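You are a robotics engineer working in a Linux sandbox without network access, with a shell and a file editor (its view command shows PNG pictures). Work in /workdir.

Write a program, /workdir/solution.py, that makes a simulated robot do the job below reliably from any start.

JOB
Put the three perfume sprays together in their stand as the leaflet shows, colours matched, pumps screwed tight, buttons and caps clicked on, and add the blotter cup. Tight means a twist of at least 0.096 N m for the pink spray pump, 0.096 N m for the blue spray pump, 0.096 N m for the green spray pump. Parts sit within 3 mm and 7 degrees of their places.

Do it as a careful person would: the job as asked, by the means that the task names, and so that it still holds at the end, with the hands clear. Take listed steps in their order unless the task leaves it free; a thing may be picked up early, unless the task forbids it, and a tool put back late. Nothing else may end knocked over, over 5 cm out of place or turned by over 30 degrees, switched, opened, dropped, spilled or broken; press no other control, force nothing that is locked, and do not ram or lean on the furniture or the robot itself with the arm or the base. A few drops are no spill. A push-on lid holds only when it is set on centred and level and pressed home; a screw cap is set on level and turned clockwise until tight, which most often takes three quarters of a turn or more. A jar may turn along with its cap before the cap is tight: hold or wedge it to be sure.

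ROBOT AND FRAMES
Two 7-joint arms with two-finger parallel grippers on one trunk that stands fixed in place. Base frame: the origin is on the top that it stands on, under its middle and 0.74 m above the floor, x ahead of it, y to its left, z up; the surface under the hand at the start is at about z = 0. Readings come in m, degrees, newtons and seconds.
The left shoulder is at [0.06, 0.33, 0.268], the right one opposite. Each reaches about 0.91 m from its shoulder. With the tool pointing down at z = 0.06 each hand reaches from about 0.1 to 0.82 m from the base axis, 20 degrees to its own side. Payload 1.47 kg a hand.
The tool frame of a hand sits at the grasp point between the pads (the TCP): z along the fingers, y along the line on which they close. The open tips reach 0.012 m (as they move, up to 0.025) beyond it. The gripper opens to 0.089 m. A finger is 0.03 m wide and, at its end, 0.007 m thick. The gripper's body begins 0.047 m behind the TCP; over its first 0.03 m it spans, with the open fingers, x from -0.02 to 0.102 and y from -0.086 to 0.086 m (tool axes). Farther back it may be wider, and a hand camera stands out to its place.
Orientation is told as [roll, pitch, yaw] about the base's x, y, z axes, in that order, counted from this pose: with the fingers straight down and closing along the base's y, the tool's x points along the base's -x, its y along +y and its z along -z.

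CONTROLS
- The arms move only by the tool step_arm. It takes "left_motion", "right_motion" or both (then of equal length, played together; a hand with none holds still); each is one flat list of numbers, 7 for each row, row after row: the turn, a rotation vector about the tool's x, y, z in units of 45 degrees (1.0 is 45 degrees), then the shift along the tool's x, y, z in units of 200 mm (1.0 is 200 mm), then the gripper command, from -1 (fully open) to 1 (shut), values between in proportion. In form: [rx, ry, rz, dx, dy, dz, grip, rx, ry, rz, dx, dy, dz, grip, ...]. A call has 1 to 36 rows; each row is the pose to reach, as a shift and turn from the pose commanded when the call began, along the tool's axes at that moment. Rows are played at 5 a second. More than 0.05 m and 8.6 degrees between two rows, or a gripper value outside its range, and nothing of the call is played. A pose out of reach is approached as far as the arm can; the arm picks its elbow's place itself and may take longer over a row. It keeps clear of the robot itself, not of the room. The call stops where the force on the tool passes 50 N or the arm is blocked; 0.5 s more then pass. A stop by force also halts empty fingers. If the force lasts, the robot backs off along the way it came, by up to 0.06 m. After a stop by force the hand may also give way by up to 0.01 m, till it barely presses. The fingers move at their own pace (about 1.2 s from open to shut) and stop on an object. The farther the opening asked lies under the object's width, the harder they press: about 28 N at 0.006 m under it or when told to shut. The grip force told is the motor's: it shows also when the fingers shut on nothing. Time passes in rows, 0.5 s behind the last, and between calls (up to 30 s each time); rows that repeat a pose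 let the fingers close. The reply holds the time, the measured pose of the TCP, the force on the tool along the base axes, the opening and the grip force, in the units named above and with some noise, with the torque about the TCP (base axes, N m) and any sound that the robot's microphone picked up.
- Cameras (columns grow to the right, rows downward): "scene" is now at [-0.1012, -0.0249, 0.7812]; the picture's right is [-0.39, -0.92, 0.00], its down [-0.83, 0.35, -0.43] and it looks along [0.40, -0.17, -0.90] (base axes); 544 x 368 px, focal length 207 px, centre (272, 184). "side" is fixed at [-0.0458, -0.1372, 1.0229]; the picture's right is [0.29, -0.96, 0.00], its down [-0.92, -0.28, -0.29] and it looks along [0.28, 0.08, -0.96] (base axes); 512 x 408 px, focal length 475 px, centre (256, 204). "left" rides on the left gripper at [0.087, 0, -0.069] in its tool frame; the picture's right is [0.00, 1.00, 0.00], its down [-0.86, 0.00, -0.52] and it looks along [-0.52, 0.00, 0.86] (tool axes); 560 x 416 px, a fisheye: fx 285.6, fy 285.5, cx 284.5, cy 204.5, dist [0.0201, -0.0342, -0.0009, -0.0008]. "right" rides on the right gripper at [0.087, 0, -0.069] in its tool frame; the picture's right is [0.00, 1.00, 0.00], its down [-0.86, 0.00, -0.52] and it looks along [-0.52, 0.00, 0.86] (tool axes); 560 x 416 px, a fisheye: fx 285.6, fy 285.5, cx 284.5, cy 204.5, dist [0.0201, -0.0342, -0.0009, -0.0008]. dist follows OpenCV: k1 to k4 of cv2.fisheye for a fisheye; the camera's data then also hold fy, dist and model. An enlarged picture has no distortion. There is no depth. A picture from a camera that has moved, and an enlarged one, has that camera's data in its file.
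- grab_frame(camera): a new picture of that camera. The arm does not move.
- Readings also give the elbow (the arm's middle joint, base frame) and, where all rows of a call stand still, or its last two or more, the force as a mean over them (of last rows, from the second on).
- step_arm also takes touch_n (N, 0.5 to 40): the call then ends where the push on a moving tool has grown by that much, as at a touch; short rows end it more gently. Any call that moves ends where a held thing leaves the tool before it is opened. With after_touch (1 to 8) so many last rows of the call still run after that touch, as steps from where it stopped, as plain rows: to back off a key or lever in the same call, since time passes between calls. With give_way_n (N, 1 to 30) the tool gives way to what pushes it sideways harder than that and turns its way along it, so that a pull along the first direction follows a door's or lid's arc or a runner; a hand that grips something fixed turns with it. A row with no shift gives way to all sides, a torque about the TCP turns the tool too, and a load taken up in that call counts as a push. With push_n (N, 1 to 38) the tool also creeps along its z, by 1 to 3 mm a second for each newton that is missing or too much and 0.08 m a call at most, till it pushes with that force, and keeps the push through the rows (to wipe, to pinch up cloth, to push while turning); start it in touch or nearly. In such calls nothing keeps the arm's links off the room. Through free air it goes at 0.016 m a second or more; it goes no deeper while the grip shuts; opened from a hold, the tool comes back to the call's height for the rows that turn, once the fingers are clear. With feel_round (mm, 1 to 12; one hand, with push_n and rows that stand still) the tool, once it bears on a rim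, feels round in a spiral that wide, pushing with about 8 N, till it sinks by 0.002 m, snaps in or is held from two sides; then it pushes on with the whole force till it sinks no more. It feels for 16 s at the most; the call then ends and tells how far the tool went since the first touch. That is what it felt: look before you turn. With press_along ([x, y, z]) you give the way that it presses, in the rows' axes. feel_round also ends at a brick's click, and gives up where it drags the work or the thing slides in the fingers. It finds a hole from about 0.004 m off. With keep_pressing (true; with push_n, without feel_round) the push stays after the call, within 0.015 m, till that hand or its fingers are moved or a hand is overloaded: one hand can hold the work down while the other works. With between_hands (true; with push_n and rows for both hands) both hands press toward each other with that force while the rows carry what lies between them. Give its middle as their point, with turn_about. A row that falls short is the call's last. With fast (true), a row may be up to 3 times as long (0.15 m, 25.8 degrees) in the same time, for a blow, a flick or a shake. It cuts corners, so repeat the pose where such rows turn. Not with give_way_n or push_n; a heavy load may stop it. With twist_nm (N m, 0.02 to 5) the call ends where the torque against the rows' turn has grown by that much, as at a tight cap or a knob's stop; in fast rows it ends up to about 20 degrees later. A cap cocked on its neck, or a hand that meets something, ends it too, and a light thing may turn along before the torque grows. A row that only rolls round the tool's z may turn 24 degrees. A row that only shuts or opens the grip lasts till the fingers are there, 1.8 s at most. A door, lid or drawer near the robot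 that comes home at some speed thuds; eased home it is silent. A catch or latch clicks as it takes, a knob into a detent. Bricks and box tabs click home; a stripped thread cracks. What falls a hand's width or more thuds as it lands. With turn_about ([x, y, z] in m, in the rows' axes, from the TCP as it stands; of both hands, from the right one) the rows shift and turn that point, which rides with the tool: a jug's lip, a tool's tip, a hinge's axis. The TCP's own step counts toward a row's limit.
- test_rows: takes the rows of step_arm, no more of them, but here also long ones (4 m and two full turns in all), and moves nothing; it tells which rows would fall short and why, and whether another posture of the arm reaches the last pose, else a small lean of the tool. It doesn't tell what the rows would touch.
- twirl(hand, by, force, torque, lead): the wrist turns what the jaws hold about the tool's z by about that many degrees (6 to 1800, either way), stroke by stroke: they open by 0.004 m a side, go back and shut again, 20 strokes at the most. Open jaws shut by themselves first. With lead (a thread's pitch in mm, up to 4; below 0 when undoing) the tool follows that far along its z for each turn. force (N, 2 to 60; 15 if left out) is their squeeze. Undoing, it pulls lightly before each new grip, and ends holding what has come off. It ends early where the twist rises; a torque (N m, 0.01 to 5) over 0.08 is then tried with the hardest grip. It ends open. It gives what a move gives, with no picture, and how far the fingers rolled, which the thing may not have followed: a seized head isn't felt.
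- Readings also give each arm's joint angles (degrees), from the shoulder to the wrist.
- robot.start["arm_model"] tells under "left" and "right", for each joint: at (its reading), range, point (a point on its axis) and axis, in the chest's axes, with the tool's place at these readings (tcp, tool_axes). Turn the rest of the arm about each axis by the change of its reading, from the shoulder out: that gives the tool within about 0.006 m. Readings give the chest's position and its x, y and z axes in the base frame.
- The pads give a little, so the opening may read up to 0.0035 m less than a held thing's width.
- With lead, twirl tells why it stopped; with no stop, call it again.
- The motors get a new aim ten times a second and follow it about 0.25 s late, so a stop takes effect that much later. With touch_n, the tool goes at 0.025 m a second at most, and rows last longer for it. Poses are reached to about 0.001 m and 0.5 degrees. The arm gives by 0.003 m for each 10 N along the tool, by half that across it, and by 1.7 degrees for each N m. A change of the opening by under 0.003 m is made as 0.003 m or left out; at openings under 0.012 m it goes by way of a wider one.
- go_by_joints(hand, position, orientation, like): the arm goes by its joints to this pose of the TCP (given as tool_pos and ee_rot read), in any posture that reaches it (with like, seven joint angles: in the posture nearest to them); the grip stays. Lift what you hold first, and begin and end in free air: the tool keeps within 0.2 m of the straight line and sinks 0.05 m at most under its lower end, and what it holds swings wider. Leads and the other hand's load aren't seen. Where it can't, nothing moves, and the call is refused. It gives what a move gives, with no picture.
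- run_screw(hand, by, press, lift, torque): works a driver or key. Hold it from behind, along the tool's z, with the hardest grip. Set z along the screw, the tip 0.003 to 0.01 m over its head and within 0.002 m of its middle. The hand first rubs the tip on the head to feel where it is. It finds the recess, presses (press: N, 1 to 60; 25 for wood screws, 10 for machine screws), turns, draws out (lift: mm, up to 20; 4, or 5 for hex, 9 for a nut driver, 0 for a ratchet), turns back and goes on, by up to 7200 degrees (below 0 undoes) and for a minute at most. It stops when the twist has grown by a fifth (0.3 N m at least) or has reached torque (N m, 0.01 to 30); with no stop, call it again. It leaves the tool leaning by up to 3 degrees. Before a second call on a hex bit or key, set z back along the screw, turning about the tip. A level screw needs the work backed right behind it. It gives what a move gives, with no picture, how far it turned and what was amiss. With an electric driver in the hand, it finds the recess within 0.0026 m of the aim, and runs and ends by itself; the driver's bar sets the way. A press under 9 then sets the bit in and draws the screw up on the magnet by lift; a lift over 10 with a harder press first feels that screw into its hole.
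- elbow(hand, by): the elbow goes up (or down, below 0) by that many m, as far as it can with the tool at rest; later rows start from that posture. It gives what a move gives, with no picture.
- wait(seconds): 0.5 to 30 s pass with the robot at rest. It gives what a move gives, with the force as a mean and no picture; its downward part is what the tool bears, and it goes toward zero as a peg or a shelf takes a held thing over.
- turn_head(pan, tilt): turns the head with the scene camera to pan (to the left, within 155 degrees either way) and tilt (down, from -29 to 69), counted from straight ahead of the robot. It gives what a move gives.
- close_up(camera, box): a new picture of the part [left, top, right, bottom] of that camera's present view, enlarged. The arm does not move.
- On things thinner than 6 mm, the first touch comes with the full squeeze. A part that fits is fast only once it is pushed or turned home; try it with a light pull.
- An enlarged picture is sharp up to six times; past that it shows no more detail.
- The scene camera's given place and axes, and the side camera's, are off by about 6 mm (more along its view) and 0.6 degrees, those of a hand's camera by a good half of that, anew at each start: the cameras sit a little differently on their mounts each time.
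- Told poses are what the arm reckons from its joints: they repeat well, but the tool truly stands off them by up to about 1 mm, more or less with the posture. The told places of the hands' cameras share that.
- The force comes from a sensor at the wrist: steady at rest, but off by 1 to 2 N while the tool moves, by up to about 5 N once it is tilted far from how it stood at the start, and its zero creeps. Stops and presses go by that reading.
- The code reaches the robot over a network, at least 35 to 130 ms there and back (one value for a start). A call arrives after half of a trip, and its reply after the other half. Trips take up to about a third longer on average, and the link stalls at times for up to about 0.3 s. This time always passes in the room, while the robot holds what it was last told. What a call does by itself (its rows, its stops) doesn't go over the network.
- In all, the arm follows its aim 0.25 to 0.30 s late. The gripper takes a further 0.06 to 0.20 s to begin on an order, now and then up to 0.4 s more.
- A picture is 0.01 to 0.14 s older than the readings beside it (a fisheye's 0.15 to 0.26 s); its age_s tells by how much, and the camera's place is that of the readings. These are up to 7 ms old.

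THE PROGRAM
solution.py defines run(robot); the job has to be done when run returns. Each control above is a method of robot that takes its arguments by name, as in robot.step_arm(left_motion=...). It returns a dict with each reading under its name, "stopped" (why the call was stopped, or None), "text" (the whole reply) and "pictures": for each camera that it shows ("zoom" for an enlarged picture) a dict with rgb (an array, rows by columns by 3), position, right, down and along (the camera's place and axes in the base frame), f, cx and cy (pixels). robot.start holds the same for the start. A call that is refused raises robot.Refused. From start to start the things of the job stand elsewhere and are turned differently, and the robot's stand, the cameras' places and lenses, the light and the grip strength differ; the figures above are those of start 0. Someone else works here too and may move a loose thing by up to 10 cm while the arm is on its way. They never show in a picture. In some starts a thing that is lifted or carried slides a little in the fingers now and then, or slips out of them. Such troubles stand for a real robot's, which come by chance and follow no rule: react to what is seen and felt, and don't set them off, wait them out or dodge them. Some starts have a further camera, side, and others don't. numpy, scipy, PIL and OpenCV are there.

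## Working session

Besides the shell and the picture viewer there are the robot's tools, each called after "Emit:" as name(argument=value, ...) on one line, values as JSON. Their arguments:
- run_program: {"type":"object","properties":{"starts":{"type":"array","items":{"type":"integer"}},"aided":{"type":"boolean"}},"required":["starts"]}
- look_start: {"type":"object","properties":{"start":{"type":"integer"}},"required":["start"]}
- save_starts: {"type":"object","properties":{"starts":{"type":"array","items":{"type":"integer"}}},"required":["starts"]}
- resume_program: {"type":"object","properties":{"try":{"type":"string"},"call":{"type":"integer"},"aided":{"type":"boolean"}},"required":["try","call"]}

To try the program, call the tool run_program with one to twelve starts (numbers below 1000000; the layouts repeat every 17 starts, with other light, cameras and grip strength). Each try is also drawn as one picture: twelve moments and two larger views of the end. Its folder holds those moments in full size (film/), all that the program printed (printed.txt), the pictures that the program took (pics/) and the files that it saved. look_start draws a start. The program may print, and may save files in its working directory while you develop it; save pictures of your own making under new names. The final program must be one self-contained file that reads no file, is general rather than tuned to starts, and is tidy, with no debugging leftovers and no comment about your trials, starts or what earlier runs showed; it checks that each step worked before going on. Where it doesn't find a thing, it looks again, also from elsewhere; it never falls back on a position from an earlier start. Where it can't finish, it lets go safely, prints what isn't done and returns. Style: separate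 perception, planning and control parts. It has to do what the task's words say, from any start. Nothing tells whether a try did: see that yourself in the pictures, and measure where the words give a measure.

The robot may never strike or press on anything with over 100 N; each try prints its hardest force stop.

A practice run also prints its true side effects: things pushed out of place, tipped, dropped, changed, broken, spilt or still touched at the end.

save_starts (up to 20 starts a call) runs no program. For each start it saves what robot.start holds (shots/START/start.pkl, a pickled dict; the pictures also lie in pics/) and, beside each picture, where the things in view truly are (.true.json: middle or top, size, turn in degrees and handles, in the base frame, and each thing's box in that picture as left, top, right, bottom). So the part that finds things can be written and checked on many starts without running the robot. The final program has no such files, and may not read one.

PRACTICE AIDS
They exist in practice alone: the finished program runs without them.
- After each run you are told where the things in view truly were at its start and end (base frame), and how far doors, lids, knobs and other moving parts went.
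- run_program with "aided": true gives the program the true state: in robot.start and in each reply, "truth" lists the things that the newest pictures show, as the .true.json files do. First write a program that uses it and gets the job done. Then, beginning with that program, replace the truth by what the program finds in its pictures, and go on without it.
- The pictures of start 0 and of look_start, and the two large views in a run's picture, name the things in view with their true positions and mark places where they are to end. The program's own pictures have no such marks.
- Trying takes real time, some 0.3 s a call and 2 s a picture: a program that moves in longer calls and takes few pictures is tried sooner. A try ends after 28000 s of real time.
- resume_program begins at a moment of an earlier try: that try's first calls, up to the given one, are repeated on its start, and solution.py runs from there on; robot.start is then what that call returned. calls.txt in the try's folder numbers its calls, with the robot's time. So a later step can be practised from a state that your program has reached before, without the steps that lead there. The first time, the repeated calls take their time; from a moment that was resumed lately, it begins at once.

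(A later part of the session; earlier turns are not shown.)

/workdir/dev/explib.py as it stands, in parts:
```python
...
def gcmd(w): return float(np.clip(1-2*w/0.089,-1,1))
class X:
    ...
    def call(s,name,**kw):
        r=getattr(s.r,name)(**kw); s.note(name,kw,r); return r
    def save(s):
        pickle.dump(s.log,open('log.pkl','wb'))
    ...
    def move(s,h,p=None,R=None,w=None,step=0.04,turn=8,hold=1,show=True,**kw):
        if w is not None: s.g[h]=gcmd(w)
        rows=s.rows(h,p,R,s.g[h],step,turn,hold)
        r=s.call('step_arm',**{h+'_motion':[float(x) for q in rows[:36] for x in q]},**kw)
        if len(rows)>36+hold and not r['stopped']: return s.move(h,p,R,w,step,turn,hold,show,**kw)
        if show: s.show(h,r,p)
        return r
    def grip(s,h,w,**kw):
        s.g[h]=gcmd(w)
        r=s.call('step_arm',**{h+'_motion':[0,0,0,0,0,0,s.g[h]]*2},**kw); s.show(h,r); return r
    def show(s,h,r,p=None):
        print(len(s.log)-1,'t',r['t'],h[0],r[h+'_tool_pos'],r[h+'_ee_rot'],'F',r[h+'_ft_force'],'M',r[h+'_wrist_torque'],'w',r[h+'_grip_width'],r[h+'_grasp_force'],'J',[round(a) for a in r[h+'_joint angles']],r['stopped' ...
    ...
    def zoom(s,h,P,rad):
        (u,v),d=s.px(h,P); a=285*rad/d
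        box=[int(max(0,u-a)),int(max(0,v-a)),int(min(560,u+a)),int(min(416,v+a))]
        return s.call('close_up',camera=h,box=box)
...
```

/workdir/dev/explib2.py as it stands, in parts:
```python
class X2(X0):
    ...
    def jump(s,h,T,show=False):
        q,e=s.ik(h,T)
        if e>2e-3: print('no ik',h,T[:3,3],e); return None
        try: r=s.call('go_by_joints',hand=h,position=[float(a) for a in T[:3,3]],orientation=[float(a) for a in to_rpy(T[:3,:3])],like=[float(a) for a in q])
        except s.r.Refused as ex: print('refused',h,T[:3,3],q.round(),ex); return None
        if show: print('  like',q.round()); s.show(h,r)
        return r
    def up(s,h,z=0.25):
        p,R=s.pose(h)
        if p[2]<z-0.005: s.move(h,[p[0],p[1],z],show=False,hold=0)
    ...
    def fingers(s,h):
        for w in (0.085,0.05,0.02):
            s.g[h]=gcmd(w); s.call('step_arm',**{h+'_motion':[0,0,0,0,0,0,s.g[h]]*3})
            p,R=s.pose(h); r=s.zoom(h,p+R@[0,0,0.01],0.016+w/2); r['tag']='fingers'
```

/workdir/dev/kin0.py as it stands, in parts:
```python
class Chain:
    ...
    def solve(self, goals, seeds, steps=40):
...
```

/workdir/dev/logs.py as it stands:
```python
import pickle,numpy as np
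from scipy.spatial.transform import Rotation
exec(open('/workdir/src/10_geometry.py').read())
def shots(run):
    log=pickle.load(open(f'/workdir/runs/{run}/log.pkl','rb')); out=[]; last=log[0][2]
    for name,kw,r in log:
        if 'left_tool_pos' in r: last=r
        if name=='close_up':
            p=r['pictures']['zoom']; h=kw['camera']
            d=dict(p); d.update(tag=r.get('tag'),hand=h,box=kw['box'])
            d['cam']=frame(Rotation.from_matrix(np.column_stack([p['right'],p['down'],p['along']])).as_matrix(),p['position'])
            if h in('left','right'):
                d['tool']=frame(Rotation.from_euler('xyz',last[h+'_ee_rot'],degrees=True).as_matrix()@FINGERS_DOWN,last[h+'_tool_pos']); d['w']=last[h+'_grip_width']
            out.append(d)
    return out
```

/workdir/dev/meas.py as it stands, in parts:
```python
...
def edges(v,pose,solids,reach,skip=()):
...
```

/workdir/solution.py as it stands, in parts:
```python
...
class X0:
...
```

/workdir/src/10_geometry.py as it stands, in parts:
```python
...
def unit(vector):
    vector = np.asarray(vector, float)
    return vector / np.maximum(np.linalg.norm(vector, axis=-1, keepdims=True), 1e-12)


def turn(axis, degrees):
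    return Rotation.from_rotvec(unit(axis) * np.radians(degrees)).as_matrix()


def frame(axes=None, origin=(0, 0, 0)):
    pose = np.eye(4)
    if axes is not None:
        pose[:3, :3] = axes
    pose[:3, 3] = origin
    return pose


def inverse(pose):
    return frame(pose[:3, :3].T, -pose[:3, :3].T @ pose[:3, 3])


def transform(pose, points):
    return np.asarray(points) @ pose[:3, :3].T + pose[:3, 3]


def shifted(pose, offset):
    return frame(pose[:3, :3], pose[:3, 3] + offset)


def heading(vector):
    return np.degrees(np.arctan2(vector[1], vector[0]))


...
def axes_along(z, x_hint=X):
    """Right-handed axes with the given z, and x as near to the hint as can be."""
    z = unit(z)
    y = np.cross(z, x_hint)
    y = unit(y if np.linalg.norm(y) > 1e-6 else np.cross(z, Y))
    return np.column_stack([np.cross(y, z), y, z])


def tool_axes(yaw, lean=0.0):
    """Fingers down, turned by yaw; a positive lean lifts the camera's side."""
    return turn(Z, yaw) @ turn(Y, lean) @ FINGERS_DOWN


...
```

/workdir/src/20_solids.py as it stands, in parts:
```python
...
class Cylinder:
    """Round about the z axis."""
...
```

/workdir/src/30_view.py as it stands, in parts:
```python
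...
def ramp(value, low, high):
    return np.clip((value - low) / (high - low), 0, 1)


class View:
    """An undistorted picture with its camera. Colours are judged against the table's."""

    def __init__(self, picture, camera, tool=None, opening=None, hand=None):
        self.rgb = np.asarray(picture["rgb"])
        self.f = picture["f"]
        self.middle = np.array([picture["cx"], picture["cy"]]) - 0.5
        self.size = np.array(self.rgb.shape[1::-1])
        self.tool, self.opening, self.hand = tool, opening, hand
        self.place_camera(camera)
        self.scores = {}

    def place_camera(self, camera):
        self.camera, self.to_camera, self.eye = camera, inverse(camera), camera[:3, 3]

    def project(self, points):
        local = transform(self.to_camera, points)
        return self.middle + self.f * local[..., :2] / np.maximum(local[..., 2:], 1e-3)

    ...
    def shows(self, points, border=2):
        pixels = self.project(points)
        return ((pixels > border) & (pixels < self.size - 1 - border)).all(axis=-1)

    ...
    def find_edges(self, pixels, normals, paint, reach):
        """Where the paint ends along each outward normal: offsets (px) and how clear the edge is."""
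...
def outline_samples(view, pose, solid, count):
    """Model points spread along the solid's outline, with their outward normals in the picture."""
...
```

View /workdir/dev/a.png

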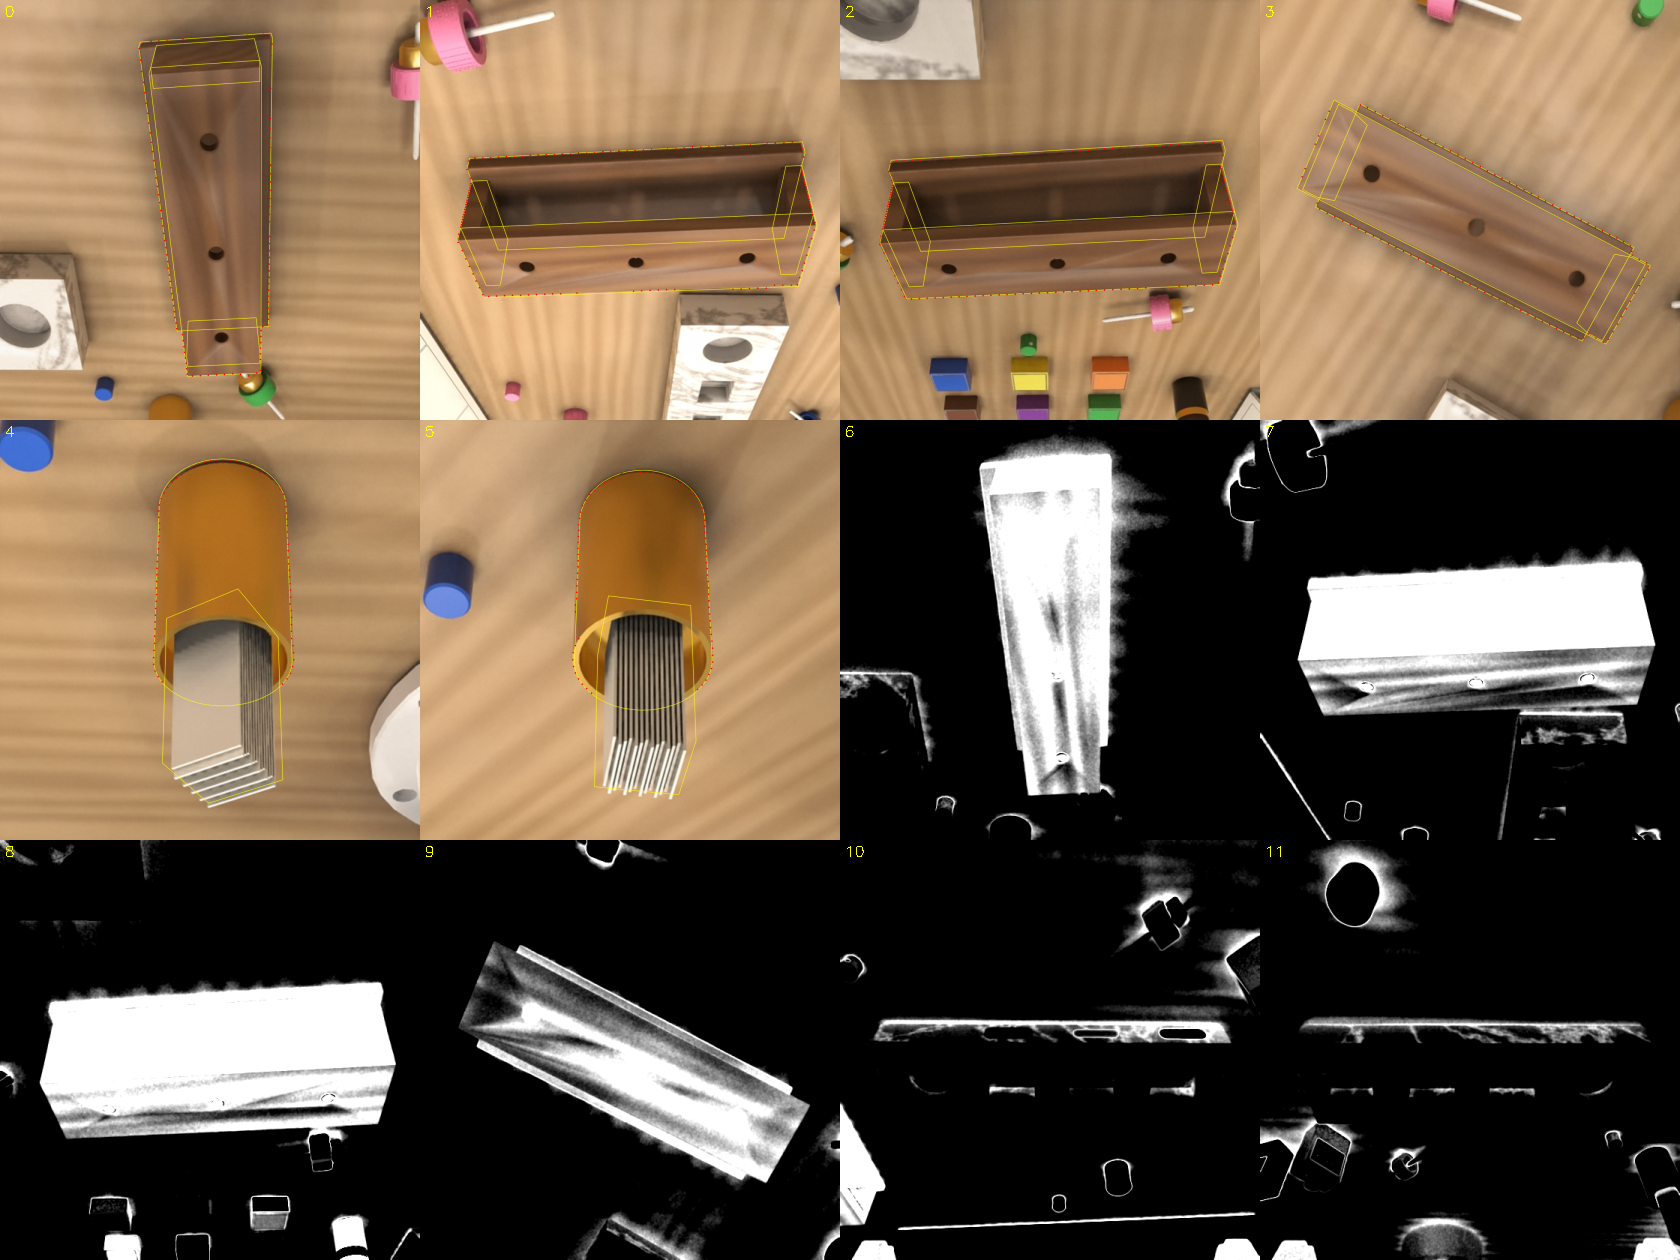

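```bash
cd /workdir
cat > src/25_models.py <<'E'


# ----------------------------------------------------------------------------
# Models of the kit and of the robot (metres)
# ----------------------------------------------------------------------------

COLOURS = ("pink", "blue", "green")
HANDS = ("left", "right")

STAND_TOP = 0.028
POCKET_FLOOR = 0.008
POCKETS = (-0.093, -0.031, 0.031)
CUP_POCKET = 0.093
BOTTLE_SHOULDER, BOTTLE_TOP = 0.052, 0.061
COLLAR_TOP, CROWN_TOP, STEM_TOP, TUBE_END = 0.0124, 0.0206, 0.0286, -0.0343


def both_ways(half):
    return -half, half


def solids_of(kind, colour=None):
    """A thing's solids, its main one first. Its z runs up through it as it is assembled."""
    if kind == "bottle":
        return [Box(both_ways(0.0179), both_ways(0.0119), (0, BOTTLE_SHOULDER), colour, 0.0015),
                Cylinder(0.0069, (BOTTLE_SHOULDER, BOTTLE_TOP), colour, 0.0005)]
    if kind == "pump":
        return [Cylinder(0.0121, (0, COLLAR_TOP), colour, 0.0006),
                Cylinder(0.0084, (COLLAR_TOP, CROWN_TOP), "gold", 0.0012),
                Cylinder(0.0019, (CROWN_TOP, STEM_TOP), "white", 0.0008),
                Cylinder(0.0015, (TUBE_END, 0.002), "white", 0.0007)]
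    if kind == "button":
        return [Cylinder(0.0065, (0, 0.013), colour, 0.0007)]
    if kind == "cap":
        return [Cylinder(0.012, (0, 0.027), colour, 0.0007)]
    if kind == "cup":
        return [Cylinder(0.0168, (0, 0.052), "gold", 0.0005), Cylinder(0.0135, (0.052, 0.083))]
    if kind == "stand":
        x, y = both_ways(0.125), both_ways(0.036)
        return [Box(x, y, (STAND_TOP - 1e-5, STAND_TOP), "white"), Box(x, y, (0, STAND_TOP - 0.002))]
    x, top = both_ways(0.085), both_ways(0.022)
    return [Box(x, top, (0.042, 0.05), "walnut"), Box(x, both_ways(0.03), (0, 0.008), "walnut"),
            Box((0.075, 0.085), top, (0.008, 0.042), "walnut"),
            Box((-0.085, -0.075), top, (0.008, 0.042), "walnut")]


class Thing:
    def __init__(self, kind, colour=None, pose=None, solids=None):
        self.kind, self.colour = kind, colour
        self.name = f"{colour} {kind}" if colour else kind
        self.solids = solids or solids_of(kind, colour)
        self.pose = pose
        self.vertices = np.vstack([solid.vertices for solid in self.solids])
        self.middle = (self.vertices.min(axis=0) + self.vertices.max(axis=0)) / 2
        self.radius = np.linalg.norm(self.vertices - self.middle, axis=1).max()

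    def at(self, pose):
        twin = copy.copy(self)
        twin.pose = pose
        return twin

    @property
    def centre(self):
        return transform(self.pose, self.middle)

    @property
    def axis(self):
        return self.pose[:3, 2]

    @property
    def bottom(self):
        return transform(self.pose, self.vertices)[:, 2].min()

    def distance(self, points):
        local = transform(inverse(self.pose), points)
        return np.min([solid.distance(local) for solid in self.solids], axis=0)


def fingertip(opening):
    """How far the fingers reach past the TCP: they ride on a swinging link."""
    return np.sqrt(0.055 ** 2 - (opening / 2 - 0.009) ** 2) - 0.03004


def finger_solids(opening):
    """Per side: plate with pad, rib, and the links behind them, in the tool frame."""
    face, tip = opening / 2, fingertip(opening)
    pieces = [(0.0155, 0.0, 0.007, 0.040, 0.0005), (0.008, 0.007, 0.014, 0.040, 0.0115),
              (0.016, 0.002, 0.020, 0.060, 0.038), (0.010, 0.015, 0.034, 0.075, 0.047),
              (0.010, 0.015, 0.044, 0.105, 0.062)]
    return [Box(both_ways(x), sorted((side * (face + inner), side * (face + outer))), (tip - back, tip - front))
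            for x, inner, outer, back, front in pieces for side in (-1, 1)]


GRIPPER_BODY = [
    Box(both_ways(0.024), both_ways(0.053), (-0.085, -0.047)),
    Box(both_ways(0.033), both_ways(0.052), (-0.120, -0.085)),
    Box(both_ways(0.038), both_ways(0.047), (-0.155, -0.120)),
    Box(both_ways(0.038), (-0.055, 0.038), (-0.190, -0.155)),
    Box((-0.057, -0.030), both_ways(0.019), (-0.127, -0.080)),
    Box((0.073, 0.111), both_ways(0.016), (-0.104, -0.064)),
    Box((0.035, 0.085), both_ways(0.008), (-0.130, -0.088)),
]


def gripper_at(tool, opening):
    return Thing("gripper", pose=tool, solids=finger_solids(opening) + GRIPPER_BODY)
E
cat > src/35_fit.py <<'E'


# ----------------------------------------------------------------------------
# Perception: fitting models to pictures
# ----------------------------------------------------------------------------

def hidden(view, points, thing, skip=None, paint=None, margin=0.0012):
    """Which points the thing covers in this view, or backs with the same paint."""
    eye, local = transform(inverse(thing.pose), view.eye), transform(inverse(thing.pose), points)
    lengths = np.linalg.norm(local - eye, axis=1)
    rays = (local - eye) / lengths[:, None]
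    covered = np.zeros(len(points), bool)
    for solid in thing.solids:
        nearest = rays @ (solid.centre - eye)
        close = np.linalg.norm(eye + nearest[:, None] * rays - solid.centre, axis=1) < solid.radius + margin
        if solid is skip or not close.any():
            continue
        steps = nearest[close, None] + np.linspace(-1, 1, int(np.clip(solid.radius / 0.0012, 8, 48))) * solid.radius
        if paint is None or solid.paint != paint:
            steps = np.minimum(steps, lengths[close, None] - margin)
        covered[close] |= solid.distance(eye + steps[..., None] * rays[close, None]).min(axis=1) < margin
    return covered


def visible_outline(view, thing, others):
    """For each painted solid: its paint, and the outline points and normals that the view can show."""
    blockers = [other for other in others + view.blockers if other.name != thing.name]
    for solid in thing.solids:
        if solid.paint is None:
            continue
        points, normals = outline_samples(view, thing.pose, solid, 160 if solid.radius > 0.05 else 70)
        points = transform(thing.pose, points)
        margin = 0.0006 + 2 * np.linalg.norm(view.eye - thing.centre) / view.f
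        keep = view.shows(points, 5) & ~hidden(view, points, thing, solid, solid.paint, margin)
        for other in blockers:
            if keep.any():
                keep[keep] = ~hidden(view, points[keep], other, None, solid.paint, margin)
        if keep.any():
            yield solid.paint, points[keep], normals[keep]


def edge_gaps(view, paint, points, normals, reach):
    """How far (m) the seen edge lies outside each point, how clear it is, and the way that it is measured."""
    depth = view.depth(points)
    scale = depth / view.f
    pixels = view.project(points)
    offsets, clarity = view.find_edges(pixels, normals, paint, np.clip(reach / np.median(scale), 2.5, 70))
    across = np.column_stack([normals, -((pixels - view.middle) * normals).sum(axis=1) / view.f])
    return offsets * scale, clarity, across @ view.camera[:3, :3].T, scale


Fit = collections.namedtuple("Fit", "pose agreement samples")


def fit_thing(thing, views, others, shift, spin, reach):
    """Move the model till its outline lies on the pictures' edges.

    shift (m) and spin (degrees) tell how far its place may be off, along and about the base
    axes. The agreement is the share of the visible outline that has an edge close by.
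    """
    leeway = np.concatenate([np.broadcast_to(shift, 3), np.radians(np.broadcast_to(spin, 3))]) + 1e-7
    pose, moved, agreeing = thing.pose, np.zeros(6), []
    for search in [max(reach * 0.55 ** k, 0.001) for k in range(int(np.log(reach / 0.001) / 0.6) + 3)]:
        pivot = transform(pose, thing.solids[0].centre)
        slopes, gaps, weights, spreads, agreeing = [], [], [], [], []
        for view in views:
            for paint, points, normals in visible_outline(view, thing.at(pose), others):
                gap, clarity, across, scale = edge_gaps(view, paint, points, normals, search)
                slopes.append(np.hstack([across, np.cross(points - pivot, across)]))
                gaps.append(gap)
                weights.append(ramp(clarity, 0.15, 0.5) / (0.0002 + 0.7 * scale) ** 2)
                spreads.append(np.maximum(0.35 * search, 0.7 * scale))
                agreeing.append((clarity > 0.2) & (np.abs(gap) < 0.0005 + 0.8 * scale))
        if not gaps:
            return Fit(pose, 0.0, 0)
        slopes, gaps, weights, spreads = map(np.concatenate, (slopes, gaps, weights, spreads))
        step = np.zeros(6)
        for _ in range(4):
            weighted = slopes.T * weights / (1 + ((gaps - slopes @ step) / spreads) ** 2)
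            step = np.linalg.solve(weighted @ slopes + np.diag(leeway ** -2), weighted @ gaps - moved / leeway ** 2)
        moved += step
        pose = frame(Rotation.from_rotvec(step[3:]).as_matrix(), pivot + step[:3]) @ shifted(pose, -pivot)
    agreeing = np.concatenate(agreeing)
    return Fit(pose, agreeing.mean(), len(agreeing))


# Straight pieces of a finger's outline: two ends and the outward side, as (x, out from the pad, z from the tip).
FINGER_EDGES = np.array([
    [(0.016, 0.003, -0.00252), (0.016, 0.006, -0.00252), (0, 0, 1)],
    [(0.016, 0.00689, -0.005), (0.016, 0.00689, -0.015), (0, 1, 0)],
    [(0.00787, 0.0139, -0.016), (0.00787, 0.0139, -0.029), (0, 1, 0)],
    [(0.011, -0.0002, -0.00169), (-0.011, -0.0002, -0.00169), (0, -1, 0)],
    [(-0.01405, -0.0002, -0.005), (-0.01405, -0.0002, -0.033), (0, -1, 0)],
])


def finger_outline(view):
    """Points on both fingers' outlines with their normals, for a view in the tool's frame."""
    share = np.linspace(0, 1, 8)[:, None, None]
    start, end, outward = FINGER_EDGES.transpose(1, 0, 2)
    line = start + share * (end - start) + (0, view.opening / 2, fingertip(view.opening))
    points, ahead, beside = (np.vstack([p.reshape(-1, 3), p.reshape(-1, 3) * (1, -1, 1)])
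                             for p in (line, line + 0.1 * (end - start), line + 0.001 * outward))
    pixels = view.project(points)
    normals = unit((view.project(ahead) - pixels) @ [[0, -1], [1, 0]])
    return points, normals * np.sign(((view.project(beside) - pixels) * normals).sum(axis=1))[:, None]


def fit_mount(views, mount):
    """The camera's true place on the gripper, from pictures of its own fingers."""
    leeway = np.array([0.004] * 3 + [np.radians(0.5)] * 3)
    moved = np.zeros(6)
    for search in (0.006, 0.005, 0.003, 0.002, 0.001, 0.0007, 0.0005):
        slopes, gaps, clear = [], [], []
        for view in views:
            view.place_camera(mount)
            points, normals = finger_outline(view)
            gap, clarity, across, _ = edge_gaps(view, "black", points, normals, search)
            slopes.append(-np.hstack([across, np.cross(points - view.eye, across)]))
            gaps.append(gap)
            clear.append((clarity > 0.3) & view.shows(points, 5))
        slopes, gaps, clear = map(np.concatenate, (slopes, gaps, clear))
        step = np.zeros(6)
        for _ in range(5):
            weighted = slopes.T * clear / (0.0001 ** 2 + (0.0001 * (gaps - slopes @ step) / (0.25 * search)) ** 2)
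            step = np.linalg.solve(weighted @ slopes + np.diag(leeway ** -2), weighted @ gaps - moved / leeway ** 2)
        moved += step
        mount = frame(Rotation.from_rotvec(step[3:]).as_matrix() @ mount[:3, :3], mount[:3, 3] + step[:3])
    return mount, np.mean(clear & (np.abs(gaps) < 0.00015))
E
python3 - <<'E'
import re
s=open('/workdir/src/30_view.py').read()
s=s.replace('''    def __init__(self, picture, camera, tool=None, opening=None, hand=None):''','''    def __init__(self, picture, camera, tool, opening, blockers=()):''').replace('''self.tool, self.opening, self.hand = tool, opening, hand''','''self.tool, self.opening = tool, opening
        self.blockers = [gripper_at(tool, opening), *blockers]''')
open('/workdir/src/30_view.py','w').write(s)
E
cat > src/00_head.py <<'E'
"""Assemble the perfume spray set with two arms and their hand cameras."""

import collections
import copy
import functools
import itertools

import cv2
import numpy as np
from scipy import ndimage
from scipy.spatial.transform import Rotation


E
cat > dev/ctl0.py <<'E'

FULL_OPENING = 0.089
def camera_of(p): return frame(Rotation.from_matrix(np.column_stack([p["right"], p["down"], p["along"]])).as_matrix(), p["position"])
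class X3(X2):
    def __init__(s,robot,mount=None):
        super().__init__(robot); s.told=dict(MOUNT); s.mount=mount or dict(MOUNT)
    def tool(s,h): p,R=s.pose(h); return frame(R,p)
    def go(s,h,T,**kw): return s.move(h,T[:3,3],T[:3,:3],**kw)
    def shot(s,h,P,rad):
        p=s.zoom(h,P,rad)['pictures']['zoom']; tool=camera_of(p)@inverse(s.told[h])
        return View(p,tool@s.mount[h],tool,s.last[h+'_grip_width'])
    def calib(s,h):
        V=[]
        for w in (0.085,0.05,0.02):
            s.g[h]=gcmd(w); s.call('step_arm',**{h+'_motion':[0,0,0,0,0,0,s.g[h]]*3})
            V.append(s.shot(h,transform(s.tool(h),[0,0,0.01]),0.016+w/2))
        s.mount[h],q=fit_mount(V,s.told[h]); print('mount',h,(s.mount[h][:3,3]-s.told[h][:3,3])*1000,q); print(s.mount[h].tolist())
    def over(s,h,T,z=0.17):
        s.up(h,z); H=T.copy(); H[2,3]=max(z,T[2,3]); s.jump(h,H); s.go(h,T,hold=2,show=False)
    def measure(s,h,thing,T,others=[],reach=0.006,spin=(0,0,10),rad=None):
        c=thing.centre; rad=rad or thing.radius+0.01
        A=shifted(T,-0.05*T[:3,0]+0.02*Z); s.over(h,A); V=[s.shot(h,c,rad)]
        s.go(h,T,hold=2,show=False); V.append(s.shot(h,c,rad))
        f=fit_thing(thing,V,others,(0.01,0.01,0.002),spin,reach); print(thing.name,f.pose[:3,3]*1000,heading(f.pose[:3,0]),f.pose[:3,2],f[1:]); thing.pose=f.pose; s.V=V; return f
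    def inhand(s,h,thing,G):
        v=s.shot(h,transform(s.tool(h)@G,thing.middle),thing.radius+0.008)
        f=fit_thing(thing.at(v.tool@G),[v],[],0.002,3,0.003); N=inverse(v.tool)@f.pose
        print('in hand',thing.name,(N[:3,3]-G[:3,3])*1000,Rotation.from_matrix(N[:3,:3]@G[:3,:3].T).as_rotvec(degrees=True),f[1:]); return N
MOUNT={'left':frame(turn(Y,-31.13)@np.array([[0,-1,0],[1,0,0],[0,0,1.]]),[0.08822,0.00028,-0.07023]),'right':frame(turn(Y,-31.1)@np.array([[0,-1,0],[1,0,0],[0,0,1.]]),[0.08673,0.001,-0.06943])}
E
cat > dev/e3.py <<'E'
def run(robot):
    x=X3(robot); h='left'
    try:
        x.up('left',0.33); x.up('right',0.33)
        x.jump('left',frame(tool_axes(180),[0.40,0.2,0.3])); x.jump('right',frame(tool_axes(140),[0.33,-0.4,0.3]))
        x.calib('left'); x.calib('right')
        x.over(h,frame(tool_axes(180),[0.33,0.12,0.035]))
        x.move(h,[0.33,0.12,0.015],touch_n=2,step=0.001,hold=0)
        x.show(h,x.call('wait',seconds=1))
        x.move(h,[0.33,0.12,0.1],w=0.04)
        b=Thing('bottle','blue',frame(turn(Z,40),[.189,.094,0]))
        T=frame(tool_axes(220),[.189,.094,0.06])
        x.measure(h,b,shifted(T,[0,0,0.045]))
        T=frame(tool_axes(heading(b.pose[:3,0])+180),b.pose[:3,3]+[0,0,0.058])
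        x.go(h,shifted(T,[0,0,.04]),hold=2); x.go(h,T,hold=2,step=0.01); G=inverse(x.tool(h))@b.pose
        x.grip(h,0.016); x.go(h,shifted(T,[0,0,0.06]),hold=2); G=x.inhand(h,b,G)
        st=Thing('stand',None,frame(turn(Z,-91),[.264,-.039,0]))
        seat=lambda: st.pose@frame(None,[-0.031,0,0.028])
        x.measure(h,st,shifted(seat()@inverse(G),[0,0,0.02]),reach=0.004,spin=(0,0,5),rad=0.12)
        G=x.inhand(h,b,G); P=seat()@inverse(G)
        x.go(h,shifted(P,[0,0,0.004]),hold=2); x.go(h,shifted(P,[0,0,0.004]),hold=2); print('goal',P[:3,3])
        x.go(h,shifted(P,[0,0,-0.027]),step=0.002,hold=0,touch_n=4); x.show(h,x.call('wait',seconds=1))
        b.pose=x.tool(h)@G; print('bottle z',b.pose[:3,3])
        x.grip(h,0.04); x.move(h,x.pose(h)[0]+[0,0,0.06])
        x.measure(h,b,x.tool(h),[st],reach=0.003); print('in stand',transform(inverse(st.pose),b.pose[:3,3])*1000)
        p=Thing('pump','blue',frame(turn(Z,129.4)@turn(Y,90),[.1633,.0208,.0122]))
        T=frame(tool_axes(129.4),transform(p.pose,[0,0,0.006])+[0,0,0.016])
        x.measure(h,p,shifted(T,[0,0,.05]),reach=0.003,spin=(3,3,10))
        x.go(h,T,hold=2,step=0.01); G=inverse(x.tool(h))@p.pose; x.grip(h,0.016); x.go(h,shifted(T,[0,0,0.1]),hold=2); G=x.inhand(h,p,G)
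        p.pose=frame(turn(Z,90)@turn(Y,90),[.37,.11,.0124]); P=p.pose@inverse(G)
        x.over(h,shifted(P,[0,0,.01])); x.go(h,P,step=0.003); x.grip(h,0.04); x.move(h,x.pose(h)[0]+[0,0,0.06])
        def tg():
            R=tool_axes(heading(p.axis),50); return frame(R,transform(p.pose,[0,0,0.0062])-R@[-0.007,0,0.0185])
        x.measure(h,p,shifted(tg(),[0,0,.04]),reach=0.004,spin=(3,3,10))
        T=tg(); x.go(h,shifted(T,[0,0,.02]),hold=2); x.go(h,T,hold=2,step=0.005); G=inverse(x.tool(h))@p.pose; x.grip(h,0.016); x.go(h,shifted(T,[0,0,0.12]),hold=2); G=x.inhand(h,p,G)
        Rp=tool_axes(180,-40)@G[:3,:3]; Rp=axes_along(Z,Rp[:,0]); P=frame(Rp,transform(b.pose,[0,0,0.061]))@inverse(G)
        x.over(h,shifted(P,[0,0,0.045])); G=x.inhand(h,p,G)
        v=x.shot(h,b.centre+[0,0,.03],0.05); f=fit_thing(b,[v],[st],(.002,.002,.001),(0,0,2),0.002); print('bottle again',(f.pose[:3,3]-b.pose[:3,3])*1000,f[1:])
        P=frame(axes_along(Z,Rp[:,0]),transform(b.pose,[0,0,0.061]))@inverse(G); print('goal',P[:3,3])
        x.go(h,shifted(P,[0,0,0.04]),hold=2); x.go(h,shifted(P,[0,0,0.004]),step=0.004,hold=2,touch_n=4); x.shot(h,transform(b.pose,[0,0,0.061]),0.035)
        x.go(h,shifted(P,[0,0,-0.012]),step=0.001,hold=0,touch_n=3); x.show(h,x.call('wait',seconds=1))
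        p.pose=x.tool(h)@G; print('pump',transform(inverse(b.pose),p.pose[:3,3])*1000); x.shot(h,transform(b.pose,[0,0,0.061]),0.035)
        x.grip(h,0.04); x.shot(h,transform(b.pose,[0,0,0.061]),0.035)
        T=x.tool(h); x.go(h,shifted(T,-0.05*T[:3,2]+0.02*Z))
        T=frame(tool_axes(180),transform(p.pose,[0,0,0.002+0.025]))
        x.measure(h,p,shifted(T,[0,0,.04]),[st,b],reach=0.003,spin=(5,5,0)); print('pump',transform(inverse(b.pose),p.pose[:3,3])*1000)
        T=frame(tool_axes(180),transform(p.pose,[0,0,0.002+0.025])); x.go(h,T,hold=2,step=0.01)
        r=x.call('twirl',hand=h,by=900,force=20,torque=0.13,lead=2); x.show(h,r)
        x.g[h]=gcmd(0.04); x.go(h,shifted(T,[0,0,0.04]))
        x.measure(h,p,shifted(T,[0,0,.04]),[st,b],reach=0.005,spin=(5,5,0)); print('pump',transform(inverse(b.pose),p.pose[:3,3])*1000)
    finally:
        x.save()
E
cat > dev/mk.sh <<'E'
#!/bin/bash
cd /workdir
( cat src/00_head.py; sed 's/^class X:/class X0:/' dev/explib.py; cat src/10_geometry.py src/2*.py src/30*.py src/35*.py dev/kin0.py dev/explib2.py dev/ctl0.py "$@" ) > solution.py
E
dev/mk.sh dev/e3.py; python3 - <<'E'
import sys,time; sys.path[:0]=['/workdir','/workdir/dev']
from solution import *
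import logs
S=logs.shots('005_start0'); M={}
def mk(s,M): t=s['cam']@inverse(MOUNT[s['hand']]); return View(s,t@M[s['hand']],t,s['w'])
for h in HANDS:
    M[h],q=fit_mount([mk(s,MOUNT) for s in S if s['tag']=='fingers' and s['hand']==h],MOUNT[h]); print((M[h][:3,3]-MOUNT[h][:3,3])*1000,Rotation.from_matrix(M[h][:3,:3]@MOUNT[h][:3,:3].T).as_rotvec(degrees=True),q)
for tag,th,sp in (('bottle',Thing('bottle','green',frame(turn(Z,135),[.362,.215,0])),(0,0,20)),('pump',Thing('pump','blue',frame(turn(Z,122)@turn(Y,90),[.166,.0208,.0122])),(5,5,20)),('holder',Thing('holder',None,frame(turn(Z,0),[.33,-.253,0])),(0,0,10)),('stand',Thing('stand',None,frame(turn(Z,-92),[.266,-.037,0])),(0,0,10))):
    t=time.time(); f=fit_thing(th,[mk(s,M) for s in S if s['tag']==tag],[],(.01,.01,.002),sp,0.006); print(tag,f.pose[:3,3]*1000,heading(f.pose[:3,0]),f.pose[:3,2],f[1:],time.time()-t)
E
```

```text
[-1.445  -1.1062  0.1543] [-0.2087 -0.1694  0.3244] 0.7666666666666667
[-0.6207 -2.8166  3.9944] [ 0.185  -0.3119  0.1088] 0.6875
bottle [362. 215.   0.] 135.0 [0. 0. 1.] (0.0, 0) 0.006564617156982422
pump [166.   20.8  12.2] 122.0 [-0.5299  0.848   0.    ] (0.0, 0) 0.011293649673461914
holder [ 330. -253.    0.] 0.0 [0. 0. 1.] (0.0, 0) 0.019246578216552734
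stand [266. -37.   0.] -92.0 [0. 0. 1.] (0.0, 0) 0.0194394588470459
```

```bash
cd /workdir; python3 - <<'E'
s=open('/workdir/src/35_fit.py').read()
s=s.replace('''            steps = np.minimum(steps, lengths[close, None] - margin)
''','''            steps = np.minimum(steps, lengths[close, None] - margin)
        steps = np.maximum(steps, 0.03)
''')
open('/workdir/src/35_fit.py','w').write(s)
E
dev/mk.sh dev/e3.py; python3 - <<'E'
import sys,time; sys.path[:0]=['/workdir','/workdir/dev']
from solution import *
import logs
S=logs.shots('005_start0'); M={}
def mk(s,M): t=s['cam']@inverse(MOUNT[s['hand']]); return View(s,t@M[s['hand']],t,s['w'])
for h in HANDS:
    M[h],q=fit_mount([mk(s,MOUNT) for s in S if s['tag']=='fingers' and s['hand']==h],MOUNT[h])
for tag,th,sp in (('bottle',Thing('bottle','green',frame(turn(Z,135),[.362,.215,0])),(0,0,20)),('pump',Thing('pump','blue',frame(turn(Z,122)@turn(Y,90),[.166,.0208,.0122])),(5,5,20)),('holder',Thing('holder',None,frame(turn(Z,0),[.33,-.253,0])),(0,0,10)),('stand',Thing('stand',None,frame(turn(Z,-92),[.266,-.037,0])),(0,0,10))):
    t=time.time(); f=fit_thing(th,[mk(s,M) for s in S if s['tag']==tag],[],(.01,.01,.002),sp,0.006); print(tag,f.pose[:3,3]*1000,heading(f.pose[:3,0]),f.pose[:3,2],f[1:],time.time()-t)
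E
```

```text
bottle [358.7899 217.2963   0.1239] 145.1014549237871 [ 0. -0.  1.] (np.float64(1.0), 322) 0.10809707641601562
pump [163.3875  20.8237  12.5698] -93.41483311858269 [-0.6361  0.7712 -0.0263] (np.float64(0.9464052287581699), 765) 0.15782403945922852
holder [ 328.2386 -250.4048    0.2143] 3.3142965925352144 [ 0. -0.  1.] (np.float64(0.93974175035868), 697) 0.17525005340576172
stand [263.8238 -39.6602   0.0183] -90.70803882978232 [0. 0. 1.] (np.float64(0.9992289899768697), 1297) 0.32808542251586914
```

Emit:
run_program(starts=[0])

```text
start 0: the program ran to its end; ended at 127 s after 106 calls; force stops 0; side effects: none; picture: runs/006_start0/film.png
truly, at the start (base frame, m): marble perfume stand middle [0.264, -0.039, 0.014], turned -91.0 degrees; pink perfume bottle middle [0.17, 0.154, 0.031], turned -72.0 degrees; blue perfume bottle middle [0.189, 0.094, 0.031], turned 40.0 degrees; green perfume bottle middle [0.359, 0.218, 0.031], turned 145.0 degrees; blotter cup middle [0.155, -0.216, 0.042], turned 121.0 degrees; pink spray pump middle [0.391, -0.346, 0.012], turned 102.0 degrees; pink spray button middle [0.436, -0.032, 0.007], turned 153.0 degrees; pink spray cap middle [0.386, 0.026, 0.014], turned 84.0 degrees; blue spray pump middle [0.165, 0.019, 0.012], turned 129.0 degrees; blue spray button middle [0.186, -0.17, 0.007], turned -105.0 degrees; blue spray cap middle [0.153, 0.252, 0.014], turned 29.0 degrees; green spray pump middle [0.184, -0.286, 0.012], turned 33.0 degrees; green spray button middle [0.307, -0.391, 0.007], turned 161.0 degrees; green spray cap middle [0.454, 0.251, 0.014], turned -77.0 degrees; perfume spray leaflet middle [0.571, -0.009, 0.133], turned -86.0 degrees; pump holder middle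 [0.328, -0.25, 0.025], turned -87.0 degrees
truly, at the end (base frame, m): marble perfume stand middle [0.264, -0.039, 0.014], turned -91.0 degrees; pink perfume bottle middle [0.17, 0.154, 0.031], turned -72.0 degrees; blue perfume bottle middle [0.264, -0.016, 0.042], turned -91.0 degrees; green perfume bottle middle [0.369, 0.216, 0.031], turned -176.0 degrees; blotter cup middle [0.155, -0.216, 0.042], turned 121.0 degrees; pink spray pump middle [0.391, -0.346, 0.012], turned 102.0 degrees; pink spray button middle [0.436, -0.032, 0.007], turned 153.0 degrees; pink spray cap middle [0.386, 0.026, 0.014], turned 84.0 degrees; blue spray pump middle [0.201, 0.002, 0.012], turned 150.0 degrees; blue spray button middle [0.186, -0.17, 0.007], turned -105.0 degrees; blue spray cap middle [0.153, 0.252, 0.014], turned 29.0 degrees; green spray pump middle [0.184, -0.286, 0.012], turned 33.0 degrees; green spray button middle [0.307, -0.391, 0.007], turned 161.0 degrees; green spray cap middle [0.454, 0.251, 0.014], turned -77.0 degrees; pump holder middle [0.328, -0.25, 0.025], turned -87.0 degrees; yellow eyeshadow pan middle [0.306, -0.434, 0.008], turned -90.0 degrees
 the force on the tool changed by as much as was asked; the commanded pose now lies on the row's line, as far along as the tool got ["left joints allow a turn about the tool's z of: [270.0, -150.0]", "stopped in row 10 (left hand): the force on the tool changed by as much as was asked; the commanded pose now lies on the row's line, as far along as the tool got"]
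87 t 108.2 l [0.2819, -0.0093, 0.1085] [-2.1, -38.6, -179.2] F [0.2, 0.5, 1.1] M [0.03, 0.0, -0.01] w 0.0237 27.0 J [40, 20, 4, 115, 24, 78, 32] stopped in row 3 (left hand): the force on the tool changed by as much as was asked; the commanded pose now lies on the row's line, as far along as the tool got ["left joints allow a turn about the tool's z of: [270.0, -150.0]", "stopped in row 3 (left hand): the force on the tool changed by as much as was asked; the commanded pose now lies on the row's line, as far along as the tool got"]
88 t 109.7 l [0.282, -0.0093, 0.1086] [-2.1, -38.6, -179.2] F [0.2, 0.4, 0.9] M [0.02, 0.0, -0.01] w 0.0237 27.0 J [40, 20, 4, 115, 24, 78, 32]  
pump [-0.067   0.5735 73.9176]
90 t 111.2 l [0.282, -0.0095, 0.1086] [-1.9, -38.7, -179.4] F [-0.1, -0.4, 0.3] M [0.05, -0.04, -0.04] w 0.0399 0.1 J [40, 20, 4, 115, 24, 78, 32]  ["left joints allow a turn about the tool's z of: [270.0, -150.0]"]
92 t 112.5 l [0.3127, -0.0109, 0.1679] [-1.8, -38.6, -179.4] F [-0.1, -0.2, 0.2] M [0.03, -0.02, -0.03] w 0.0399 0.1 J [38, 19, 3, 105, 22, 88, 34]  ["left joints allow a turn about the tool's z of: [280.0, -140.0]"]
blue pump [260.3181  -6.4346  91.903 ] -179.51753367677037 [ 0.1733 -0.1405  0.9748] (np.float64(0.07636363636363637), 275)
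pump [-1.7753 -2.492  72.8552]
98 t 118.8 l [0.2651, -0.0102, 0.118] [-0.1, 0.1, -179.9] F [0.3, 0.0, 0.2] M [0.0, 0.04, 0.0] w 0.0399 0.0 J [59, -4, 0, 141, 0, 43, 59]  ["left joints allow a turn about the tool's z of: [230.0, -110.0]"]
99 t 121.5 l [0.2651, -0.0102, 0.1181] [-0.1, 0.1, -179.9] F [0.3, 0.0, 0.2] M [0.0, 0.03, -0.01] w 0.0 22.5 J [59, -4, 0, 141, 0, 43, 59] the jaws are shut, and hold nothing ['fingers rolled: 0.0', 'strokes: 0', 'stopped: the jaws are shut, and hold nothing']
100 t 122.7 l [0.2651, -0.01, 0.1586] [-0.1, 0.1, -179.9] F [0.1, 0.0, -0.1] M [0.0, 0.01, -0.01] w 0.0399 0.1 J [59, -8, 0, 138, 0, 50, 59]  ["left joints allow a turn about the tool's z of: [240.0, -120.0]"]
blue pump [258.9431  -5.0968  90.9866] -176.4320745380863 [ 0.207  -0.3562  0.9112] (np.float64(0.12237762237762238), 286)
pump [-3.1636 -3.8189 71.943 ]
```

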